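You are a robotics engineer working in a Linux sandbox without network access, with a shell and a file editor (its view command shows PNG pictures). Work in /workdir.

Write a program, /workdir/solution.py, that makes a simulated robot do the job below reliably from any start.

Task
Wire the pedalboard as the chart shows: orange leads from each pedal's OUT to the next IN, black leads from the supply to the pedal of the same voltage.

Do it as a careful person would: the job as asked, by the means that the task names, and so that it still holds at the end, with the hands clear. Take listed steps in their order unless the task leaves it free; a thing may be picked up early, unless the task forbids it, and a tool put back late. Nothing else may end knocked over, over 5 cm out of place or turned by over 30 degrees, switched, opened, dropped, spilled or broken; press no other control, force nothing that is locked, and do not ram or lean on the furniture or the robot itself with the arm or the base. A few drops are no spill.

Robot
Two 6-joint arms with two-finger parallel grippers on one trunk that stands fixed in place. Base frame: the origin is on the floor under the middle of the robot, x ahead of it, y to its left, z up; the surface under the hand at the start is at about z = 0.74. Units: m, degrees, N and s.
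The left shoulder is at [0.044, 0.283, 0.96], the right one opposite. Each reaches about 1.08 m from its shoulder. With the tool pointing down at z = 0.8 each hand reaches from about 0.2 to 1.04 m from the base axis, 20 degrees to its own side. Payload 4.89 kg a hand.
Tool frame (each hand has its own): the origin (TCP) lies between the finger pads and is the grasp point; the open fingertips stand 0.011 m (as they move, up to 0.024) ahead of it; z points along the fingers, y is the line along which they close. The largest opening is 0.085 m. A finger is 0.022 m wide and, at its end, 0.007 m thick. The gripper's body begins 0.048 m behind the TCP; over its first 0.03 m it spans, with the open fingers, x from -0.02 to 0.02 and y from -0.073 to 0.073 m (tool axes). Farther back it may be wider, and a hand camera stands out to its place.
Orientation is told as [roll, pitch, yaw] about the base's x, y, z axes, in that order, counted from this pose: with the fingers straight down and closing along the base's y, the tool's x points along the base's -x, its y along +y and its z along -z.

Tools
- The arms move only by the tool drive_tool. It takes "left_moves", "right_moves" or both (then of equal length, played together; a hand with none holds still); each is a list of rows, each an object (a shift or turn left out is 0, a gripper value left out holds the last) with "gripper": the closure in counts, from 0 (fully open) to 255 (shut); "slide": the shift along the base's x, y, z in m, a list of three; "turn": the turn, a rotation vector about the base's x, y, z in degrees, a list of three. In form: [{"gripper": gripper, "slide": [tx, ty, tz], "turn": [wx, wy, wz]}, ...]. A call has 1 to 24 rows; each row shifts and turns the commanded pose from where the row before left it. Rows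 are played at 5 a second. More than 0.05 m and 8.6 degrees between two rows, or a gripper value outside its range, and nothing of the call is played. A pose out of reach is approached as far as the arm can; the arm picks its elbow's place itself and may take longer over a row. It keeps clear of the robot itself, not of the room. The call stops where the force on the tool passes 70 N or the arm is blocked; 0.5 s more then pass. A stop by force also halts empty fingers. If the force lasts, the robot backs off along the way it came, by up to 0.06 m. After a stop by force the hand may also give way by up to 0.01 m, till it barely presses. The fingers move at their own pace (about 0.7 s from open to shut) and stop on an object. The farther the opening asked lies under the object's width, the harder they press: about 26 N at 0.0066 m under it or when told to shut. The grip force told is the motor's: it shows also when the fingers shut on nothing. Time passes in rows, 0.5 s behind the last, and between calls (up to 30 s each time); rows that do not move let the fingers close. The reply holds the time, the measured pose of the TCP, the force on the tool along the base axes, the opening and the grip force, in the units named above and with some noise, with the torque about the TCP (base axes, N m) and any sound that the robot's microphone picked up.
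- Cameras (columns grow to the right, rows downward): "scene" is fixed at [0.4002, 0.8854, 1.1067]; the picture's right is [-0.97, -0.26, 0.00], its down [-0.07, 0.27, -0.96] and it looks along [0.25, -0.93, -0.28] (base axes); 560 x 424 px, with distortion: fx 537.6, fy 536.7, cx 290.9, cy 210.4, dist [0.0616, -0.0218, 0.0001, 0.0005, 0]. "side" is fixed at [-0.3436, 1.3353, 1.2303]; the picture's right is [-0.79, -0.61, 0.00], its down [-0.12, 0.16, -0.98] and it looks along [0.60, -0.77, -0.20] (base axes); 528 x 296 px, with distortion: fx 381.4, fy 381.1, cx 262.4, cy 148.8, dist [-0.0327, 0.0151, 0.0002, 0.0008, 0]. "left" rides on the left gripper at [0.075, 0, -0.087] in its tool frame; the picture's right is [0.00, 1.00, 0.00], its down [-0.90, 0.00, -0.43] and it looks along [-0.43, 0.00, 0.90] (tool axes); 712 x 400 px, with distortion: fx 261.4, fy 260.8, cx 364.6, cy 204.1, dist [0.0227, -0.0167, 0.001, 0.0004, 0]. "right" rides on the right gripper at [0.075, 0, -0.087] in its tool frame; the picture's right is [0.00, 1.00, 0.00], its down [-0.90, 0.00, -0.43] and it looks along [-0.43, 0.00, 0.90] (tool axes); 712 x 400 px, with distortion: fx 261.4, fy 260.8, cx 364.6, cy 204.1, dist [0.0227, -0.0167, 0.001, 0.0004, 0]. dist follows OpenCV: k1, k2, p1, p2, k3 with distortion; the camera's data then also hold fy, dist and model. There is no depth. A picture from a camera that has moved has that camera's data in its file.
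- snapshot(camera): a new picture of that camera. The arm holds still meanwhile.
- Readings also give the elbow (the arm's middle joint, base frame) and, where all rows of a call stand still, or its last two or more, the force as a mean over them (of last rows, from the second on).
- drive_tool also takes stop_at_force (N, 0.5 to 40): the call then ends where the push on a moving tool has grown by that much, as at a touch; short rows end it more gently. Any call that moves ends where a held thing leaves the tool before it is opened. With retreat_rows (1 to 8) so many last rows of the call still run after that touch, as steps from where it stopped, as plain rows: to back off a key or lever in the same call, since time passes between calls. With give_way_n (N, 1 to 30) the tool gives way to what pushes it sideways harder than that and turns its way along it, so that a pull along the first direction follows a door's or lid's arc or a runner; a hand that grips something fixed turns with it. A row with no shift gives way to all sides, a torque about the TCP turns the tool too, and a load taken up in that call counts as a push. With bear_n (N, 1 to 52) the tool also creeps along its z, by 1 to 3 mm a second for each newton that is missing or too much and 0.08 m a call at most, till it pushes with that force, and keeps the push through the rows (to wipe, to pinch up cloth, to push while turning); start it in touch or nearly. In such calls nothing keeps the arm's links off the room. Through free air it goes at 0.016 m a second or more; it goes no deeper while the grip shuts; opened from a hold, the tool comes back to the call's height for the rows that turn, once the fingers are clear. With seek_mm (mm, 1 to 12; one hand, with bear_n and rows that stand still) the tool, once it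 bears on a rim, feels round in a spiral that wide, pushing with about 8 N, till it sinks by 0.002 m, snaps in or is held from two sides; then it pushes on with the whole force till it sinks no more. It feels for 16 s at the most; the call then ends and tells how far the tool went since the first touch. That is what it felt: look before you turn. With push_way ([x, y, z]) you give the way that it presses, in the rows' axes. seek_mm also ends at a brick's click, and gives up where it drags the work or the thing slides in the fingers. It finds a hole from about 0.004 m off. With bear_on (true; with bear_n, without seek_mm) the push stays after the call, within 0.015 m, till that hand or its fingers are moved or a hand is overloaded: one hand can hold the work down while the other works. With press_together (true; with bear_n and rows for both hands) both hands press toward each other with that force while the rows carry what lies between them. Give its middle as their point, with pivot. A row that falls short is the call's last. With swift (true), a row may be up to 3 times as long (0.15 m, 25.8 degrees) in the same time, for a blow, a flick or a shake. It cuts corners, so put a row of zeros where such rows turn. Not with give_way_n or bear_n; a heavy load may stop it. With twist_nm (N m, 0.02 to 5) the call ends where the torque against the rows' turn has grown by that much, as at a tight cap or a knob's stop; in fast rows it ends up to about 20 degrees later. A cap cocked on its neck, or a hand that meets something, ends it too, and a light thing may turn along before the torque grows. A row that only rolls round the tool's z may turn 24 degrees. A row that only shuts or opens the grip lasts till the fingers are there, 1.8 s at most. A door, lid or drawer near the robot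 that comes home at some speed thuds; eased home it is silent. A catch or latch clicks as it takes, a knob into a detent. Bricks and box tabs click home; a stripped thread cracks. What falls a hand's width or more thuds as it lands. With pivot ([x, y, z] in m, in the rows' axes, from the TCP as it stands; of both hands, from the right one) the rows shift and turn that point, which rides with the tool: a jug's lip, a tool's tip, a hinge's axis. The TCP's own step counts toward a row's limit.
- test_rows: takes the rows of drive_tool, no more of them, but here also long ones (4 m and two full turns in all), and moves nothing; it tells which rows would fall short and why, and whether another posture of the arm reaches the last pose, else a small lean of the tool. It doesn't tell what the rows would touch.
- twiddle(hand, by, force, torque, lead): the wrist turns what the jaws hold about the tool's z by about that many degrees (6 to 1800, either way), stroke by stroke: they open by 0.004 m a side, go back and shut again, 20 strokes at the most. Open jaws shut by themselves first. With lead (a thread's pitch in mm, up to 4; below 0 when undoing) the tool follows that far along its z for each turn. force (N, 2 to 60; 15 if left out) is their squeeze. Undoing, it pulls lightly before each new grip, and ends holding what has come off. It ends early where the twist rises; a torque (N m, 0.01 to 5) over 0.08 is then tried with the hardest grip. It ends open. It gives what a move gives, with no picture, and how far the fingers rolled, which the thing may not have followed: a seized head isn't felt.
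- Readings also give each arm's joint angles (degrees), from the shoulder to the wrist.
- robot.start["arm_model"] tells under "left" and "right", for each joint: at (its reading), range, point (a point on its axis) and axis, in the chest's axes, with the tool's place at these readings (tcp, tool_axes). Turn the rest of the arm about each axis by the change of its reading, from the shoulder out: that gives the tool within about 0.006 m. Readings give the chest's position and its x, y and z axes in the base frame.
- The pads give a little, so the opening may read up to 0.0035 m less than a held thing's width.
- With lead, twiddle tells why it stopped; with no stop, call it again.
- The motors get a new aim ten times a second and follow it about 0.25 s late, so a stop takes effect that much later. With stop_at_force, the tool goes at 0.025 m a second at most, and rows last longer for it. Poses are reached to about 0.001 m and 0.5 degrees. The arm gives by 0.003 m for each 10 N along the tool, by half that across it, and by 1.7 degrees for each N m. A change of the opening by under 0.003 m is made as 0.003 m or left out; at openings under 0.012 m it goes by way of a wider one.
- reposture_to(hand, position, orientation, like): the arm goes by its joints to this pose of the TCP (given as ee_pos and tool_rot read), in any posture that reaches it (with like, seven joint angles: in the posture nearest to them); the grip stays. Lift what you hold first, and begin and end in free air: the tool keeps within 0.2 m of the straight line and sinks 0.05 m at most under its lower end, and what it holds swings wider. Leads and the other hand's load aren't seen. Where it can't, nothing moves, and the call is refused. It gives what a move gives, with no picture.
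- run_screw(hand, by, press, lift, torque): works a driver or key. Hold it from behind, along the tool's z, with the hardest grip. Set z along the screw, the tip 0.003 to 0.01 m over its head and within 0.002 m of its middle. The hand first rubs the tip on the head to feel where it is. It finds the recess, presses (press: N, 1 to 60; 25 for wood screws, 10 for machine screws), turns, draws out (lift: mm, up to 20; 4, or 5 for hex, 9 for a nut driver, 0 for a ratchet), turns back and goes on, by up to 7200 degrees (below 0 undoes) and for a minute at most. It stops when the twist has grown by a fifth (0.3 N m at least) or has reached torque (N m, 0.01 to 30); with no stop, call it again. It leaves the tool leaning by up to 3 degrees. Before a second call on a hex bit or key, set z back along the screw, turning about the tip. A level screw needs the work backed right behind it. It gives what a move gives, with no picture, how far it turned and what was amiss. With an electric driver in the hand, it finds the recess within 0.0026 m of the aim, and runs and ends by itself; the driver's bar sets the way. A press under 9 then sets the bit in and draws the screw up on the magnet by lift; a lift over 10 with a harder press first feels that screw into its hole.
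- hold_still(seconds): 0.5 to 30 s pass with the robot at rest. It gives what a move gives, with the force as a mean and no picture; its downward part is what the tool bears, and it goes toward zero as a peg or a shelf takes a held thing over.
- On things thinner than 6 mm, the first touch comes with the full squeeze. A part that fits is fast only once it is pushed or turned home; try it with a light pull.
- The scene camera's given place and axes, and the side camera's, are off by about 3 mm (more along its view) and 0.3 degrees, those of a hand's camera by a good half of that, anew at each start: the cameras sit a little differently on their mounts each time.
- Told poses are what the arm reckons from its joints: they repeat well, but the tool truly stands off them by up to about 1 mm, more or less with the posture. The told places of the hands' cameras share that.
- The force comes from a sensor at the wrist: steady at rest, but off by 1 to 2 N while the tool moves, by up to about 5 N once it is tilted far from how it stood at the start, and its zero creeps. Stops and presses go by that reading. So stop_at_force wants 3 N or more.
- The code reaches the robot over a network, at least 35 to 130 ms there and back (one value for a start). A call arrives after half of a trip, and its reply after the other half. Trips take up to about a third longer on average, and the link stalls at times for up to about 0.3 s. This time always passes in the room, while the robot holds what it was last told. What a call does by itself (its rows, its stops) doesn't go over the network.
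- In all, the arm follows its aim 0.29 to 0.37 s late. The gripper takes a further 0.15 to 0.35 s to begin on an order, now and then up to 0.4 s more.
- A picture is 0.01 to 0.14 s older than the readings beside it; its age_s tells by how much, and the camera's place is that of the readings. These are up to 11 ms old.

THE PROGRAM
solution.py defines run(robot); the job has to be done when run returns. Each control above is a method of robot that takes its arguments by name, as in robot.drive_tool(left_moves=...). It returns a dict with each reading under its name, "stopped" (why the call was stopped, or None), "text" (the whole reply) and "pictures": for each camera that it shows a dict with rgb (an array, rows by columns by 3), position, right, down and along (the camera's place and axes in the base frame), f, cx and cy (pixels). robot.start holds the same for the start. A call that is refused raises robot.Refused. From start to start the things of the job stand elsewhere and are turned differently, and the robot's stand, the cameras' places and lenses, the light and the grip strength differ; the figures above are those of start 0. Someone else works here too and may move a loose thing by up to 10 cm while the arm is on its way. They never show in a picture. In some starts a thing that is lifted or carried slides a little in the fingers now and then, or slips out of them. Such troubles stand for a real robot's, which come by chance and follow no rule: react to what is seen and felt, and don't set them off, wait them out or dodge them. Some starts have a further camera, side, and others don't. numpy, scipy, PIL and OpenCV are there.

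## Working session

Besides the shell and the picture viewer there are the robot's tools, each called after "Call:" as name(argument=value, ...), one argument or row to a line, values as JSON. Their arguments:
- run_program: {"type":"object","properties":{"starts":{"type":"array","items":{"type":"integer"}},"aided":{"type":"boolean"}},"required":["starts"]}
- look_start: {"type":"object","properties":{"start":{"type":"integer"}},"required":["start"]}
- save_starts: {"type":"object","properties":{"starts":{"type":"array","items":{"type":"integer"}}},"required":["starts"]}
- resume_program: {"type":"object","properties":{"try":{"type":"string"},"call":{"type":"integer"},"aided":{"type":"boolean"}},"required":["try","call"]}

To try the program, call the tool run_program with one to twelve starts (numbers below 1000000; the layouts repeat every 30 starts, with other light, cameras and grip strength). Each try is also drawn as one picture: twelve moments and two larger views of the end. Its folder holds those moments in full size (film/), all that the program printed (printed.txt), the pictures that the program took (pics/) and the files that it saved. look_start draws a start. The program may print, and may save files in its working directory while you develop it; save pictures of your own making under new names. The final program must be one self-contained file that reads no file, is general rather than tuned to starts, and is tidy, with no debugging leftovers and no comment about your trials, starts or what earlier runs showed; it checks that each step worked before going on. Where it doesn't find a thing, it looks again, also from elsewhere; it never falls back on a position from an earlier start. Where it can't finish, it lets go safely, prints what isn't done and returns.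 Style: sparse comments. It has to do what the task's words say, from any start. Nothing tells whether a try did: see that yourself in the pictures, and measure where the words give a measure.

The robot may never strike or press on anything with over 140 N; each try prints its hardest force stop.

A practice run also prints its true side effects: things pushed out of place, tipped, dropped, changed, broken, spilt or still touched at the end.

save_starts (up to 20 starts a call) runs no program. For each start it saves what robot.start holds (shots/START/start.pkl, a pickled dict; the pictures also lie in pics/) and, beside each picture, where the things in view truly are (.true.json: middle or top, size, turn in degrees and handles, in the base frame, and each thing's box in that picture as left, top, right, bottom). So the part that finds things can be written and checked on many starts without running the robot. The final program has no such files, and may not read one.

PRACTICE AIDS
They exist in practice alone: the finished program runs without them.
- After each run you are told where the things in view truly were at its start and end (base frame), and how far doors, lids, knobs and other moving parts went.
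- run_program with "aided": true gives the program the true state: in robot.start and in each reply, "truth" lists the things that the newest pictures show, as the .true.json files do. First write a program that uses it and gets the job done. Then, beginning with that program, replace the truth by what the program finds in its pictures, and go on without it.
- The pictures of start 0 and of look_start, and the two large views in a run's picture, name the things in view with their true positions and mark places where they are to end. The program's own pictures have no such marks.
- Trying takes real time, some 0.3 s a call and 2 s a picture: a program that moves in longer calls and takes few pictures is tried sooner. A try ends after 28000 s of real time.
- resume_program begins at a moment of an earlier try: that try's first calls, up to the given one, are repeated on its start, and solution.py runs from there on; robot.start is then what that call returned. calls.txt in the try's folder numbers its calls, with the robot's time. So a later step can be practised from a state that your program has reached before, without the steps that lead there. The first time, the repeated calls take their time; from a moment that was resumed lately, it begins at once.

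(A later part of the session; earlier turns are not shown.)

Call:
run_program(
  starts=[60,61,62,63,65,68,70,73,75,77,79,96],
)

```text
start 60: the program ran to its end; ended at 1029 s after 567 calls; force stops 0; side effects: none; picture: runs/023_start60/film.png
truly, at the start (base frame, m): patch lead middle [0.714, 0.265, 0.743]; patch plug middle [0.716, 0.38, 0.747], turned 1.0 degrees; patch plug middle [0.758, 0.378, 0.747], turned 4.0 degrees; patch lead middle [0.679, -0.027, 0.748]; patch plug middle [0.665, 0.09, 0.747], turned -170.0 degrees; patch plug middle [0.712, 0.08, 0.748], turned 173.0 degrees; patch lead middle [0.666, -0.303, 0.743]; patch plug middle [0.654, -0.185, 0.747], turned 3.0 degrees; patch plug middle [0.696, -0.188, 0.747], turned 142.0 degrees; power lead middle [0.48, 0.108, 0.743]; power plug middle [0.524, 0.207, 0.746], turned -9.0 degrees; power plug middle [0.559, 0.183, 0.746], turned -30.0 degrees; power lead middle [0.62, -0.055, 0.743]; power plug middle [0.55, 0.029, 0.746], turned 40.0 degrees; power plug middle [0.587, 0.048, 0.746], turned -162.0 degrees; power lead middle [0.444, -0.201, 0.743]
truly, at the end (base frame, m): patch lead middle [0.625, 0.21, 0.759]; patch plug middle [0.739, 0.212, 0.776], turned -89.0 degrees; patch plug middle [0.737, 0.168, 0.776], turned 85.0 degrees; patch lead middle [0.633, 0.037, 0.763]; patch plug middle [0.734, 0.106, 0.776], turned 89.0 degrees; patch plug middle [0.728, -0.044, 0.776], turned 89.0 degrees; patch lead middle [0.609, -0.137, 0.76]; patch plug middle [0.725, -0.106, 0.776], turned -92.0 degrees; patch plug middle [0.723, -0.175, 0.776], turned -87.0 degrees; power lead middle [0.632, 0.152, 0.766]; power plug middle [0.733, 0.243, 0.776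], turned -94.0 degrees; power plug middle [0.725, 0.062, 0.776], turned -101.0 degrees; power lead middle [0.625, 0.062, 0.759]; power plug middle [0.728, 0.137, 0.776], turned -92.0 degrees; power plug middle [0.722, 0.0, 0.776], turned 84.0 degrees; power lead middle [0.638, 0.0, 0.763]

start 61: the program ran to its end; ended at 1611 s after 874 calls; force stops 0; side effects: none; picture: runs/023_start61/film.png
truly, at the start (base frame, m): patch lead middle [0.685, 0.163, 0.744]; patch plug middle [0.682, 0.226, 0.747], turned 52.0 degrees; patch plug middle [0.715, 0.252, 0.747], turned 43.0 degrees; patch lead middle [0.566, -0.146, 0.743]; patch plug middle [0.554, -0.027, 0.747], turned 3.0 degrees; patch plug middle [0.596, -0.031, 0.747], turned 139.0 degrees; patch lead middle [0.572, -0.389, 0.743]; patch plug middle [0.554, -0.272, 0.747], turned 6.0 degrees; patch plug middle [0.596, -0.273, 0.747], turned 142.0 degrees; power lead middle [0.438, 0.113, 0.743]; power plug middle [0.39, 0.211, 0.746], turned 42.0 degrees; power plug middle [0.431, 0.222, 0.746], turned 21.0 degrees; power lead middle [0.531, -0.249, 0.743]; power plug middle [0.454, -0.172, 0.746], turned 51.0 degrees; power plug middle [0.488, -0.149, 0.746], turned 40.0 degrees; power lead middle [0.478, -0.42, 0.743]
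truly, at the end (base frame, m): patch lead middle [0.595, 0.026, 0.761]; patch plug middle [0.638, -0.01, 0.776], turned 87.0 degrees; patch plug middle [0.641, 0.034, 0.776], turned -92.0 degrees; patch lead middle [0.526, -0.14, 0.757]; patch plug middle [0.637, -0.072, 0.776], turned -57.0 degrees; patch plug middle [0.633, -0.222, 0.776], turned 86.0 degrees; patch lead middle [0.524, -0.307, 0.757]; patch plug middle [0.629, -0.353, 0.776], turned 87.0 degrees; patch plug middle [0.631, -0.284, 0.776], turned 89.0 degrees; power lead middle [0.581, -0.034, 0.764]; power plug middle [0.634, 0.065, 0.776], turned -82.0 degrees; power plug middle [0.629, -0.116, 0.776], turned -94.0 degrees; power lead middle [0.538, -0.182, 0.778]; power plug middle [0.628, -0.147, 0.776], turned -92.0 degrees; power plug middle [0.624, -0.252, 0.776], turned 100.0 degrees; power lead middle [0.561, -0.133, 0.766]

start 62: the program ran to its end; ended at 1100 s after 635 calls; force stops 0; side effects: none; picture: runs/023_start62/film.png
truly, at the start (base frame, m): patch lead middle [0.572, 0.066, 0.743]; patch plug middle [0.541, 0.156, 0.747], turned 27.0 degrees; patch plug middle [0.582, 0.166, 0.747], turned 178.0 degrees; patch lead middle [0.541, -0.105, 0.745]; patch plug middle [0.547, 0.016, 0.747], turned 139.0 degrees; patch plug middle [0.588, 0.003, 0.747], turned 123.0 degrees; patch lead middle [0.581, -0.364, 0.743]; patch plug middle [0.552, -0.248, 0.747], turned 13.0 degrees; patch plug middle [0.594, -0.245, 0.747], turned 146.0 degrees; power lead middle [0.463, 0.192, 0.743]; power plug middle [0.489, 0.297, 0.746], turned 2.0 degrees; power plug middle [0.527, 0.28, 0.746], turned -19.0 degrees; power lead middle [0.513, -0.136, 0.742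]; power plug middle [0.438, -0.056, 0.746], turned -154.0 degrees; power plug middle [0.473, -0.035, 0.746], turned -174.0 degrees; power lead middle [0.465, -0.331, 0.743]
truly, at the end (base frame, m): patch lead middle [0.55, 0.112, 0.758]; patch plug middle [0.644, 0.117, 0.776], turned -88.0 degrees; patch plug middle [0.642, 0.073, 0.776], turned 63.0 degrees; patch lead middle [0.527, -0.059, 0.759]; patch plug middle [0.64, 0.011, 0.776], turned -77.0 degrees; patch plug middle [0.634, -0.139, 0.776], turned 86.0 degrees; patch lead middle [0.52, -0.239, 0.762]; patch plug middle [0.631, -0.201, 0.776], turned -91.0 degrees; patch plug middle [0.628, -0.27, 0.776], turned -91.0 degrees; power lead middle [0.559, 0.051, 0.773]; power plug middle [0.631, -0.032, 0.776], turned -92.0 degrees; power plug middle [0.638, 0.148, 0.776], turned -80.0 degrees; power lead middle [0.53, -0.026, 0.761]; power plug middle [0.634, 0.042, 0.776], turned -92.0 degrees; power plug middle [0.628, -0.094, 0.776], turned -92.0 degrees; power lead middle [0.524, -0.115, 0.759]

start 63: the program ran to its end; ended at 1120 s after 617 calls; force stops 0; side effects: none; picture: runs/023_start63/film.png
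truly, at the start (base frame, m): patch lead middle [0.586, 0.089, 0.743]; patch plug middle [0.591, 0.208, 0.747], turned -2.0 degrees; patch plug middle [0.632, 0.199, 0.747], turned 124.0 degrees; patch lead middle [0.604, -0.058, 0.743]; patch plug middle [0.592, 0.06, 0.747], turned -1.0 degrees; patch plug middle [0.634, 0.057, 0.747], turned 147.0 degrees; patch lead middle [0.6, -0.305, 0.743]; patch plug middle [0.593, -0.186, 0.747], turned 1.0 degrees; patch plug middle [0.635, -0.191, 0.747], turned 138.0 degrees; power lead middle [0.551, 0.216, 0.742]; power plug middle [0.508, 0.313, 0.746], turned 127.0 degrees; power plug middle [0.548, 0.326, 0.746], turned 21.0 degrees; power lead middle [0.467, -0.097, 0.743]; power plug middle [0.5, 0.007, 0.746], turned -9.0 degrees; power plug middle [0.537, -0.013, 0.746], turned -16.0 degrees; power lead middle [0.474, -0.303, 0.743]
truly, at the end (base frame, m): patch lead middle [0.556, 0.139, 0.758]; patch plug middle [0.67, 0.17, 0.776], turned -87.0 degrees; patch plug middle [0.671, 0.126, 0.776], turned 91.0 degrees; patch lead middle [0.565, -0.014, 0.759]; patch plug middle [0.673, 0.064, 0.776], turned 89.0 degrees; patch plug middle [0.677, -0.086, 0.776], turned 90.0 degrees; patch lead middle [0.564, -0.187, 0.76]; patch plug middle [0.678, -0.148, 0.776], turned -86.0 degrees; patch plug middle [0.68, -0.217, 0.776], turned -75.0 degrees; power lead middle [0.571, 0.107, 0.769]; power plug middle [0.666, 0.02, 0.776], turned -92.0 degrees; power plug middle [0.661, 0.2, 0.776], turned -98.0 degrees; power lead middle [0.576, 0.006, 0.766]; power plug middle [0.668, -0.042, 0.776], turned -83.0 degrees; power plug middle [0.664, 0.094, 0.776], turned -84.0 degrees; power lead middle [0.567, -0.057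, 0.76]

start 65: the program ran to its end; ended at 1149 s after 603 calls; force stops 0; side effects: none; picture: runs/023_start65/film.png
truly, at the start (base frame, m): patch lead middle [0.629, 0.195, 0.744]; patch plug middle [0.656, 0.307, 0.747], turned 156.0 degrees; patch plug middle [0.691, 0.299, 0.747], turned 157.0 degrees; patch lead middle [0.626, -0.045, 0.743]; patch plug middle [0.599, 0.07, 0.747], turned 12.0 degrees; patch plug middle [0.641, 0.072, 0.747], turned 145.0 degrees; patch lead middle [0.59, -0.331, 0.744]; patch plug middle [0.593, -0.213, 0.747], turned 167.0 degrees; patch plug middle [0.635, -0.221, 0.747], turned 168.0 degrees; power lead middle [0.554, 0.183, 0.743]; power plug middle [0.47, 0.251, 0.746], turned 55.0 degrees; power plug middle [0.502, 0.278, 0.746], turned -162.0 degrees; power lead middle [0.541, -0.013, 0.743]; power plug middle [0.508, 0.09, 0.746], turned 26.0 degrees; power plug middle [0.55, 0.095, 0.746], turned 42.0 degrees; power lead middle [0.533, -0.344, 0.743]
truly, at the end (base frame, m): patch lead middle [0.559, 0.106, 0.76]; patch plug middle [0.673, 0.131, 0.776], turned -87.0 degrees; patch plug middle [0.674, 0.087, 0.776], turned 76.0 degrees; patch lead middle [0.567, -0.05, 0.759]; patch plug middle [0.675, 0.025, 0.776], turned 90.0 degrees; patch plug middle [0.678, -0.125, 0.776], turned 90.0 degrees; patch lead middle [0.565, -0.222, 0.76]; patch plug middle [0.679, -0.187, 0.776], turned 87.0 degrees; patch plug middle [0.681, -0.256, 0.776], turned 89.0 degrees; power lead middle [0.597, 0.054, 0.77]; power plug middle [0.669, -0.019, 0.776], turned -88.0 degrees; power plug middle [0.666, 0.162, 0.776], turned 77.0 degrees; power lead middle [0.568, -0.02, 0.761]; power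 plug middle [0.668, 0.056, 0.776], turned -89.0 degrees; power plug middle [0.67, -0.081, 0.776], turned 66.0 degrees; power lead middle [0.567, -0.107, 0.759]

start 68: the program ran to its end; ended at 923 s after 550 calls; force stops 0; side effects: none; picture: runs/023_start68/film.png
truly, at the start (base frame, m): patch lead middle [0.573, 0.283, 0.743]; patch plug middle [0.614, 0.395, 0.747], turned -23.0 degrees; patch plug middle [0.651, 0.373, 0.747], turned 116.0 degrees; patch lead middle [0.656, -0.066, 0.743]; patch plug middle [0.594, 0.035, 0.747], turned 93.0 degrees; patch plug middle [0.633, 0.05, 0.747], turned -162.0 degrees; patch lead middle [0.622, -0.266, 0.743]; patch plug middle [0.613, -0.148, 0.747], turned 3.0 degrees; patch plug middle [0.655, -0.152, 0.747], turned 46.0 degrees; power lead middle [0.474, 0.173, 0.743]; power plug middle [0.397, 0.25, 0.746], turned 58.0 degrees; power plug middle [0.432, 0.274, 0.746], turned 45.0 degrees; power lead middle [0.487, -0.021, 0.742]; power plug middle [0.458, 0.087, 0.746], turned 155.0 degrees; power plug middle [0.498, 0.076, 0.746], turned -10.0 degrees; power lead middle [0.477, -0.178, 0.743]
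truly, at the end (base frame, m): patch lead middle [0.578, 0.186, 0.759]; patch plug middle [0.694, 0.206, 0.776], turned -89.0 degrees; patch plug middle [0.693, 0.162, 0.776], turned 60.0 degrees; patch lead middle [0.586, 0.015, 0.77]; patch plug middle [0.691, 0.1, 0.776], turned -91.0 degrees; patch plug middle [0.689, -0.05, 0.776], turned -90.0 degrees; patch lead middle [0.572, -0.146, 0.762]; patch plug middle [0.687, -0.112, 0.776], turned -91.0 degrees; patch plug middle [0.687, -0.181, 0.776], turned -89.0 degrees; power lead middle [0.588, 0.145, 0.767]; power plug middle [0.687, 0.237, 0.776], turned -93.0 degrees; power plug middle [0.683, 0.057, 0.776], turned -107.0 degrees; power lead middle [0.59, 0.033, 0.777]; power plug middle [0.685, 0.131, 0.776], turned -92.0 degrees; power plug middle [0.683, -0.006, 0.776], turned -160.0 degrees; power lead middle [0.584, -0.027, 0.781]

start 70: the program ran to its end; ended at 1189 s after 642 calls; force stops 1, the hardest at 70 N; side effects: none; picture: runs/023_start70/film.png
truly, at the start (base frame, m): patch lead middle [0.62, 0.267, 0.743]; patch plug middle [0.582, 0.38, 0.747], turned 170.0 degrees; patch plug middle [0.624, 0.386, 0.747], turned 12.0 degrees; patch lead middle [0.588, 0.007, 0.743]; patch plug middle [0.545, 0.118, 0.747], turned 19.0 degrees; patch plug middle [0.587, 0.126, 0.747], turned 154.0 degrees; patch lead middle [0.545, -0.304, 0.743]; patch plug middle [0.542, -0.185, 0.747], turned -1.0 degrees; patch plug middle [0.584, -0.192, 0.747], turned 138.0 degrees; power lead middle [0.415, 0.248, 0.743]; power plug middle [0.443, 0.353, 0.746], turned 0.0 degrees; power plug middle [0.48, 0.335, 0.746], turned -20.0 degrees; power lead middle [0.486,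 -0.014, 0.743]; power plug middle [0.412, 0.065, 0.746], turned 58.0 degrees; power plug middle [0.447, 0.087, 0.746], turned 38.0 degrees; power lead middle [0.448, -0.301, 0.743]
truly, at the end (base frame, m): patch lead middle [0.532, 0.136, 0.759]; patch plug middle [0.639, 0.183, 0.776], turned -93.0 degrees; patch plug middle [0.637, 0.139, 0.776], turned 88.0 degrees; patch lead middle [0.532, 0.003, 0.757]; patch plug middle [0.628, -0.073, 0.776], turned -93.0 degrees; patch plug middle [0.634, 0.077, 0.776], turned -90.0 degrees; patch lead middle [0.508, -0.165, 0.76]; patch plug middle [0.625, -0.135, 0.776], turned -92.0 degrees; patch plug middle [0.622, -0.204, 0.776], turned -89.0 degrees; power lead middle [0.536, 0.12, 0.77]; power plug middle [0.625, 0.033, 0.776], turned -101.0 degrees; power plug middle [0.633, 0.214, 0.776], turned 84.0 degrees; power lead middle [0.525, 0.032, 0.759]; power plug middle [0.629, 0.108, 0.776], turned -91.0 degrees; power plug middle [0.622, -0.029, 0.776], turned 92.0 degrees; power lead middle [0.518, -0.049, 0.758]

start 73: the program ran to its end; ended at 1051 s after 572 calls; force stops 0; side effects: none; picture: runs/023_start73/film.png
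truly, at the start (base frame, m): patch lead middle [0.671, 0.265, 0.743]; patch plug middle [0.649, 0.382, 0.747], turned 8.0 degrees; patch plug middle [0.692, 0.383, 0.747], turned 178.0 degrees; patch lead middle [0.622, -0.049, 0.743]; patch plug middle [0.606, 0.068, 0.747], turned 5.0 degrees; patch plug middle [0.648, 0.067, 0.747], turned 144.0 degrees; patch lead middle [0.603, -0.353, 0.743]; patch plug middle [0.605, -0.234, 0.747], turned -3.0 degrees; patch plug middle [0.646, -0.242, 0.747], turned 135.0 degrees; power lead middle [0.495, 0.166, 0.743]; power plug middle [0.494, 0.275, 0.746], turned 16.0 degrees; power plug middle [0.536, 0.267, 0.746], turned -5.0 degrees; power lead middle [0.535, -0.086, 0.743]; power plug middle [0.476, 0.005, 0.746], turned 48.0 degrees; power plug middle [0.515, 0.021, 0.746], turned 27.0 degrees; power lead middle [0.474, -0.288, 0.743]
truly, at the end (base frame, m): patch lead middle [0.586, 0.134, 0.765]; patch plug middle [0.692, 0.186, 0.776], turned -91.0 degrees; patch plug middle [0.692, 0.141, 0.776], turned 89.0 degrees; patch lead middle [0.579, 0.006, 0.759]; patch plug middle [0.691, 0.079, 0.776], turned -89.0 degrees; patch plug middle [0.687, -0.07, 0.776], turned -86.0 degrees; patch lead middle [0.578, -0.158, 0.76]; patch plug middle [0.686, -0.201, 0.776], turned -90.0 degrees; patch plug middle [0.687, -0.133, 0.776], turned -89.0 degrees; power lead middle [0.59, 0.129, 0.766]; power plug middle [0.683, 0.036, 0.776], turned -92.0 degrees; power plug middle [0.686, 0.217, 0.776], turned -93.0 degrees; power lead middle [0.581, 0.041, 0.76]; power plug middle [0.684, 0.111, 0.776], turned -89.0 degrees; power plug middle [0.681, -0.026, 0.776], turned 88.0 degrees; power lead middle [0.577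, -0.05, 0.76]

start 75: the program ran to its end; ended at 1015 s after 571 calls; force stops 0; side effects: none; picture: runs/023_start75/film.png
truly, at the start (base frame, m): patch lead middle [0.639, 0.25, 0.743]; patch plug middle [0.665, 0.365, 0.747], turned -17.0 degrees; patch plug middle [0.704, 0.351, 0.747], turned -6.0 degrees; patch lead middle [0.636, -0.056, 0.743]; patch plug middle [0.609, 0.06, 0.747], turned 11.0 degrees; patch plug middle [0.651, 0.062, 0.747], turned 147.0 degrees; patch lead middle [0.639, -0.347, 0.745]; patch plug middle [0.605, -0.233, 0.747], turned -172.0 degrees; patch plug middle [0.646, -0.228, 0.747], turned -173.0 degrees; power lead middle [0.423, 0.189, 0.743]; power plug middle [0.409, 0.297, 0.746], turned 23.0 degrees; power plug middle [0.451, 0.294, 0.746], turned 2.0 degrees; power lead middle [0.454, -0.072, 0.743]; power plug middle [0.474, 0.035, 0.746], turned 5.0 degrees; power plug middle [0.513, 0.02, 0.746], turned -16.0 degrees; power lead middle [0.573, -0.322, 0.743]
truly, at the end (base frame, m): patch lead middle [0.563, 0.162, 0.759]; patch plug middle [0.677, 0.186, 0.776], turned -86.0 degrees; patch plug middle [0.679, 0.142, 0.776], turned -87.0 degrees; patch lead middle [0.574, 0.001, 0.759]; patch plug middle [0.681, 0.08, 0.776], turned -86.0 degrees; patch plug middle [0.687, -0.07, 0.776], turned 84.0 degrees; patch lead middle [0.576, -0.171, 0.76]; patch plug middle [0.689, -0.132, 0.776], turned -87.0 degrees; patch plug middle [0.692, -0.201, 0.776], turned 72.0 degrees; power lead middle [0.59, 0.122, 0.766]; power plug middle [0.676, 0.036, 0.776], turned 94.0 degrees; power plug middle [0.669, 0.217, 0.776], turned -88.0 degrees; power lead middle [0.574, 0.037, 0.759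]; power plug middle [0.673, 0.111, 0.776], turned -88.0 degrees; power plug middle [0.678, -0.026, 0.776], turned 91.0 degrees; power lead middle [0.594, -0.044, 0.757]

start 77: the program ran to its end; ended at 1025 s after 549 calls; force stops 0; side effects: none; picture: runs/023_start77/film.png
truly, at the start (base frame, m): patch lead middle [0.739, 0.226, 0.743]; patch plug middle [0.713, 0.316, 0.747], turned 49.0 degrees; patch plug middle [0.747, 0.341, 0.747], turned 50.0 degrees; patch lead middle [0.634, -0.134, 0.743]; patch plug middle [0.647, -0.016, 0.747], turned -9.0 degrees; patch plug middle [0.688, -0.029, 0.747], turned 129.0 degrees; patch lead middle [0.687, -0.388, 0.743]; patch plug middle [0.662, -0.272, 0.747], turned 10.0 degrees; patch plug middle [0.704, -0.271, 0.747], turned 148.0 degrees; power lead middle [0.53, 0.209, 0.743]; power plug middle [0.561, 0.313, 0.746], turned -1.0 degrees; power plug middle [0.598, 0.294, 0.746], turned -22.0 degrees; power lead middle [0.558, -0.086, 0.743]; power plug middle [0.561, 0.023, 0.746], turned 14.0 degrees; power plug middle [0.602, 0.014, 0.746], turned -7.0 degrees; power lead middle [0.57, -0.365, 0.743]
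truly, at the end (base frame, m): patch lead middle [0.652, 0.166, 0.759]; patch plug middle [0.741, 0.136, 0.776], turned 86.0 degrees; patch plug middle [0.74, 0.092, 0.776], turned -90.0 degrees; patch lead middle [0.626, -0.042, 0.759]; patch plug middle [0.739, 0.03, 0.776], turned -89.0 degrees; patch plug middle [0.734, -0.119, 0.776], turned -91.0 degrees; patch lead middle [0.617, -0.212, 0.76]; patch plug middle [0.733, -0.182, 0.776], turned -67.0 degrees; patch plug middle [0.731, -0.251, 0.776], turned 87.0 degrees; power lead middle [0.66, 0.062, 0.773]; power plug middle [0.73, -0.013, 0.776], turned -93.0 degrees; power plug middle [0.735, 0.168, 0.776], turned 83.0 degrees; power lead middle [0.629, -0.008, 0.76]; power plug middle [0.732, 0.061, 0.776], turned -91.0 degrees; power plug middle [0.729, -0.075, 0.776], turned 86.0 degrees; power lead middle [0.642, -0.09, 0.757]

start 79: the program ran to its end; ended at 1117 s after 595 calls; force stops 0; side effects: none; picture: runs/023_start79/film.png
truly, at the start (base frame, m): patch lead middle [0.742, 0.162, 0.743]; patch plug middle [0.697, 0.269, 0.747], turned 23.0 degrees; patch plug middle [0.737, 0.283, 0.747], turned 101.0 degrees; patch lead middle [0.718, -0.138, 0.743]; patch plug middle [0.688, -0.023, 0.747], turned 12.0 degrees; patch plug middle [0.73, -0.02, 0.747], turned 151.0 degrees; patch lead middle [0.711, -0.436, 0.743]; patch plug middle [0.687, -0.32, 0.747], turned 9.0 degrees; patch plug middle [0.729, -0.319, 0.747], turned 148.0 degrees; power lead middle [0.618, 0.144, 0.743]; power plug middle [0.609, 0.252, 0.746], turned 20.0 degrees; power plug middle [0.65, 0.248, 0.746], turned 0.0 degrees; power lead middle [0.629, -0.163, 0.743]; power plug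 middle [0.595, -0.06, 0.746], turned 33.0 degrees; power plug middle [0.637, -0.055, 0.746], turned 13.0 degrees; power lead middle [0.556, -0.386, 0.743]
truly, at the end (base frame, m): patch lead middle [0.658, 0.011, 0.759]; patch plug middle [0.772, 0.024, 0.776], turned -87.0 degrees; patch plug middle [0.773, -0.02, 0.776], turned 88.0 degrees; patch lead middle [0.676, -0.159, 0.761]; patch plug middle [0.775, -0.232, 0.776], turned -88.0 degrees; patch plug middle [0.773, -0.082, 0.776], turned -88.0 degrees; patch lead middle [0.675, -0.297, 0.768]; patch plug middle [0.776, -0.294, 0.776], turned -89.0 degrees; patch plug middle [0.777, -0.363, 0.776], turned -89.0 degrees; power lead middle [0.693, -0.054, 0.773]; power plug middle [0.767, -0.126, 0.776], turned -91.0 degrees; power plug middle [0.764, 0.055, 0.776], turned -83.0 degrees; power lead middle [0.666, -0.125, 0.761]; power plug middle [0.766, -0.051, 0.776], turned -90.0 degrees; power plug middle [0.768, -0.188, 0.776], turned -96.0 degrees; power lead middle [0.669, -0.237, 0.776]

start 96: the program ran to its end; ended at 1345 s after 745 calls; force stops 0; side effects: none; picture: runs/023_start96/film.png
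truly, at the start (base frame, m): patch lead middle [0.745, 0.209, 0.743]; patch plug middle [0.714, 0.324, 0.747], turned 171.0 degrees; patch plug middle [0.756, 0.327, 0.747], turned 173.0 degrees; patch lead middle [0.671, -0.16, 0.743]; patch plug middle [0.653, -0.048, 0.747], turned 14.0 degrees; patch plug middle [0.695, -0.048, 0.747], turned 83.0 degrees; patch lead middle [0.671, -0.35, 0.745]; patch plug middle [0.655, -0.232, 0.747], turned -122.0 degrees; patch plug middle [0.697, -0.234, 0.747], turned 38.0 degrees; power lead middle [0.595, 0.198, 0.743]; power plug middle [0.545, 0.295, 0.746], turned 43.0 degrees; power plug middle [0.585, 0.306, 0.746], turned 22.0 degrees; power lead middle [0.608, -0.064, 0.743]; power plug middle [0.567, 0.037, 0.746], turned 38.0 degrees; power plug middle [0.608, 0.045, 0.746], turned 28.0 degrees; power lead middle [0.643, -0.341, 0.742]
truly, at the end (base frame, m): patch lead middle [0.723, -0.015, 0.787]; patch plug middle [0.764, 0.066, 0.776], turned -88.0 degrees; patch plug middle [0.766, 0.022, 0.776], turned -89.0 degrees; patch lead middle [0.664, -0.117, 0.756]; patch plug middle [0.768, -0.04, 0.776], turned 89.0 degrees; patch plug middle [0.774, -0.19, 0.776], turned 88.0 degrees; patch lead middle [0.663, -0.291, 0.759]; patch plug middle [0.776, -0.252, 0.776], turned 26.0 degrees; patch plug middle [0.779, -0.321, 0.776], turned 90.0 degrees; power lead middle [0.707, -0.017, 0.776]; power plug middle [0.756, 0.096, 0.776], turned -88.0 degrees; power plug middle [0.763, -0.084, 0.776], turned 90.0 degrees; power lead middle [0.665, -0.089, 0.762]; power plug middle [0.76, -0.01, 0.775], turned -73.0 degrees; power plug middle [0.765, -0.146, 0.775], turned 83.0 degrees; power lead middle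 [0.663, -0.176, 0.757]
```

```bash
cd /workdir; cat > tmp/odd.sh <<'E'
#!/bin/bash
for d in runs/$1_start*; do echo "== $d $(grep -c . $d/log.txt) $(head -1 $d/log.txt | cut -c1-26)"; grep -nE "SETBACK|BLOCKED|board|UNSEAT|pinch|taut|cable0|flip| z[-0-9]|blind|Not done|shift" $d/log.txt | sed -E 's/ F \[[^]]*\] at \[[^]]*\]$//; s/hole //g; s/\[\[/[/g; s/\]\]/]/g; s/grip/|/g; s/ +/ /g' | cut -c1-${2:-330}; done
E
chmod +x tmp/odd.sh; tmp/odd.sh 023
```

```text
== runs/023_start60 24 [ 0.7344  0.0306 -0.0384] 
9:spread l@34,3,89 c0.0 pinch [24. 2.] F1
== runs/023_start61 36 [ 0.6393 -0.1466 -0.0324] 
8:spread crossed l@37,-4,129 c0.0 pinch [28. -1.] F2
11:spread l@38,29,-130 c1.2 cable0.07 w3.6
14:first 0.137 [25. 11.] l@28,35,-163 c0.0 | 1.4,-0.2,0.3 [-0.8, -1.6] BLOCKED 14:-6 17:4 17:17 17:23 F [-22. 1. 3.] at [-0.5 0.3] | 1.0,0.4,-2.3 [-0.8, -1.6] BLOCKED 1:1 F [-1. -0. -1.] at [-0.1 -0.4] | 2.5,-1.8,0.0 [-0.8, -1.6] BLOCKED 2:1 F [-1. -1. 1.] at [0.3 0.1] SETBACK the plug would not go in -> [ 8. 14.]
17:shift r@-10,21,90 c0.3
24:second -0.206 r@-21,16,-99 c0.3 z9 w1.4 SETBACK the fingers missed the plug
25:second -0.206 r@-21,16,-120 c1.0 | -0.0,0.8,3.4 [0.4, -0.0] BLOCKED 1:2 F [-2. 0. -0.] at [ 0.4 -1. ] | -1.2,0.6,-2.3 [0.4, -0.0] BLOCKED 3:0 F [-0. -1. -1.] at [-0. -1.7] | -1.0,1.0,-3.2 [0.4, -0.0] BLOCKED 2:2 F [-2. 1. 3.] at [-0.2 0.1] SETBACK the plug would not go in -> [-25. 11.]
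26:second -0.206 r@-25,11,-59 c0.0 | -0.7,1.2,-4.0 [-0.0, -0.4] in 19:-2 29:9 max 12 F [-3.4 0.6 -0.6] at [-0.2 -0.5] SETBACK there is no place to take the lead by SETBACK there is no place to take the lead by
27:stage l@-21,19,-176 c0.3 z7 w0.0 SETBACK the fingers missed the plug
28:stage l@-21,19,173 c1.0 z8 w0.0 SETBACK the fingers missed the plug
29:stage l@-21,19,-173 c1.7 z8 w0.0 SETBACK the fingers missed the plug
30:first -0.106 [-20. 20.] SETBACK the lead is no longer there
31:blind first r@-21,14,162 c1.2 cable0.05 flip z2 w2.2 -> [-11. 24.]
== runs/023_start62 25 [ 0.6416 -0.0643 -0.0418] 
11:second 0.181 l@20,9,24 c0.0 | 0.3,0.0,0.3 [-1.2, -2.4] BLOCKED -0:-0 F [ 0. 1. -1.] at [-0.1 -0.1] | 0.6,0.0,0.6 [-1.2, -2.4] in 4:-1 29:9 max 18
12:spread r@1,10,61 c1.1 cable0.05 w3.3
16:first -0.206 [-14. 11.] r@-25,21,-49 c0.0 | 2.5,-1.4,0.0 [-0.8, -0.0] BLOCKED 13:-0 13:13 F [-13. -1. 4.] at [ 0.1 -0.3] | 1.7,-0.4,-1.1 [-0.8, 0.4] BLOCKED 5:-0 7:1 11:0 13:11 13:20 F [-20. 0. 3.] at [-0.1 -1.5] | -0.5,2.0,-6.9 [-0.4, -0.0] BLOCKED 1:0 F [-0. 0. 0.] at [0.1 0.4] SETBACK the plug would not go in -> [-24. 13.]
17:park r@-19,21,60 c0.3 z9 w7.0 SETBACK the plug slipped out of the fingers
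18:park r@-19,21,61 c1.0 z3 -> [-19. 28.]
23:first -0.031 [ 5. 35.] r@6,32,72 c0.3 z2 | 2.6,0.0,0.3 [] in 4:-2 10:6 max 10
== runs/023_start63 26 [ 0.6803 -0.0122  0.0301] 
10:shift l@13,9,49 c0.0
23:park r@-2,28,86 c1.1 cable0.04 w2.3 -> [-2. 34.]
== runs/023_start65 26 [ 0.6819 -0.0477  0.0124] 
9:shift l@11,8,94 c0.0
16:first -0.075 [ 6. 13.] SETBACK the lead is no longer there
== runs/023_start68 21 [ 0.6964  0.0263 -0.0075] 
8:second 0.181 l@34,11,65 c0.0 | 0.8,0.2,1.4 [-0.4, 1.6] BLOCKED 19:-2 20:15 21:21 22:23 F [-23. 1. 4.] at [-0. 1.2] | 0.6,0.2,1.4 [-0.8, 1.6] BLOCKED 15:-5 16:5 18:10 19:17 21:18 22:24 F [-24. 3. 2.] at [ 0.3 -1.2] | 0.6,0.0,0.6 [-0.8, 2.0] BLOCKED 3:-0 3:7 F [-7. 1. 2.] at [-0.4 0.2] SETBACK the plug would not go in -> [24. 10
16:first -0.106 [-10. 32.] r@-19,20,8 c0.3 w2.7 SETBACK the fingers missed the plug
== runs/023_start70 28 [ 6.352e-01  3.000e-04 -3.
9:shift l@10,9,102 c0.0
10:spread l@37,6,100 c0.0 pinch [19. 1.] F1board [ 1.7 0.8 -2.2] 0.99
18:second 0.075 l@12,16,52 c0.3 w0.0 SETBACK the fingers missed the plug
19:second 0.075 l@9,14,84 c0.3 z8 w2.9 SETBACK the fingers missed the plug
26:park l@8,32,119 c1.1 cable0.04 w2.3 -> [ 6. 28.]
== runs/023_start73 24 [ 0.6935  0.004  -0.0157] 
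9:spread l@37,5,92 c0.0 pinch [19. 2.] F1
17:spread r@-17,28,-85 c1.3 cable0.09 w2.7
== runs/023_start75 23 [0.6885 0.0043 0.0378] [0.
8:spread l@35,1,70 c0.0 pinch [25. 2.] F1
9:first 0.137 [33. 11.] l@24,16,-28 c0.0 | -1.1,0.2,1.1 [-0.0, -0.4] BLOCKED 2:0 F [-0. -1. -2.] at [ 0.1 -0.1] | -1.1,0.2,1.7 [0.4, -0.4] in 13:-5 31:12 max 16
== runs/023_start77 23 [ 0.7419 -0.0442 -0.0295] 
9:spread crossed l@35,3,127 c0.0 pinch [27. 1.] F2
== runs/023_start79 25 [ 0.7787 -0.1578  0.0146] 
9:shift r@12,9,96 c0.0
10:spread l@42,7,111 c0.0 pinch [25. 2.] F1
20:first -0.106 [-11. 32.] r@-19,19,43 c0.3 z9 w8.3 | -4.9,2.6,-10.6 SETBACK the plug sits askew in the fingers -> [-9. 24.] taut
== runs/023_start96 29 [ 0.7308 -0.0472 -0.02  ] 
9:spread l@36,3,96 c0.0 pinch [28. 2.] F1board [ 5.3 2.8 -5.5] 0.99
11:first 0.137 [34. 12.] l@31,25,37 c0.0 | 0.1,0.0,0.6 [-0.4, -0.0] BLOCKED 2:-0 F [ 0. 0. -0.] at [-0. -0.5] | -0.2,0.4,1.4 [-0.4, -0.0] BLOCKED 12:-5 14:7 16:6 17:17 19:16 21:18 25:16 28:15 30:20 33:19 F [-18. 5. -0.] at [ 2.8 -2. ] | -1.5,0.4,-0.9 [] BLOCKED 11:2 11:17 F [-17. 3. 4.] at [0.1 0.3] SETBACK the plug would not go
16:second 0.181 l@31,17,55 c0.0 | 0.1,2.2,-7.4 [-0.8, 0.4] in 18:1 35:13 max 16 F [-4.9 0.8 -1.7] at [ 0.7 -0.9]board [ 2. 0.5 -2.4] 0.99
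20:first 0.075 [-1. 26.] l@7,11,-13 c0.0 | -1.2,0.4,2.0 [-0.8, -0.4] BLOCKED 2:1 F [-1. 1. 0.] at [0.3 0.1] | -1.3,0.4,0.9 [-0.8, -0.0] BLOCKED 2:0 F [ 0. 1. -1.] at [ 0.3 -0.8] | -1.4,0.4,-0.3 [-0.8, -0.4] BLOCKED 1:0 F [-0. -0. -0.] at [-0.2 0.5] SETBACK the plug would not go in -> [ 2. 13.]
21:first -0.075 [ 3. 14.] r@-2,26,-90 c0.0 | 0.3,0.0,-0.3 [-0.0, -0.4] in 15:-5 33:9 max 18 F [-4.4 1.6 -1.1] at [-0.4 -1.8]board [ 2. -0.5 1.4] 0.99
31:second 0.106 r@5,33,134 c0.0 | 0.0,2.2,-9.7 [-0.0, -0.8] BLOCKED -4:-0 -2:4 -1:12 -1:18 F [-18. 0. -1.] at [ 0.1 -2.2] | 3.9,0.0,-0.3 [-0.0, -3.2] in 3:-0 9:7 max 11 F [-3.1 0.3 -2.8] at [ 0. -0.9]board [ 27.6 -73. 28.7] 0.92
```

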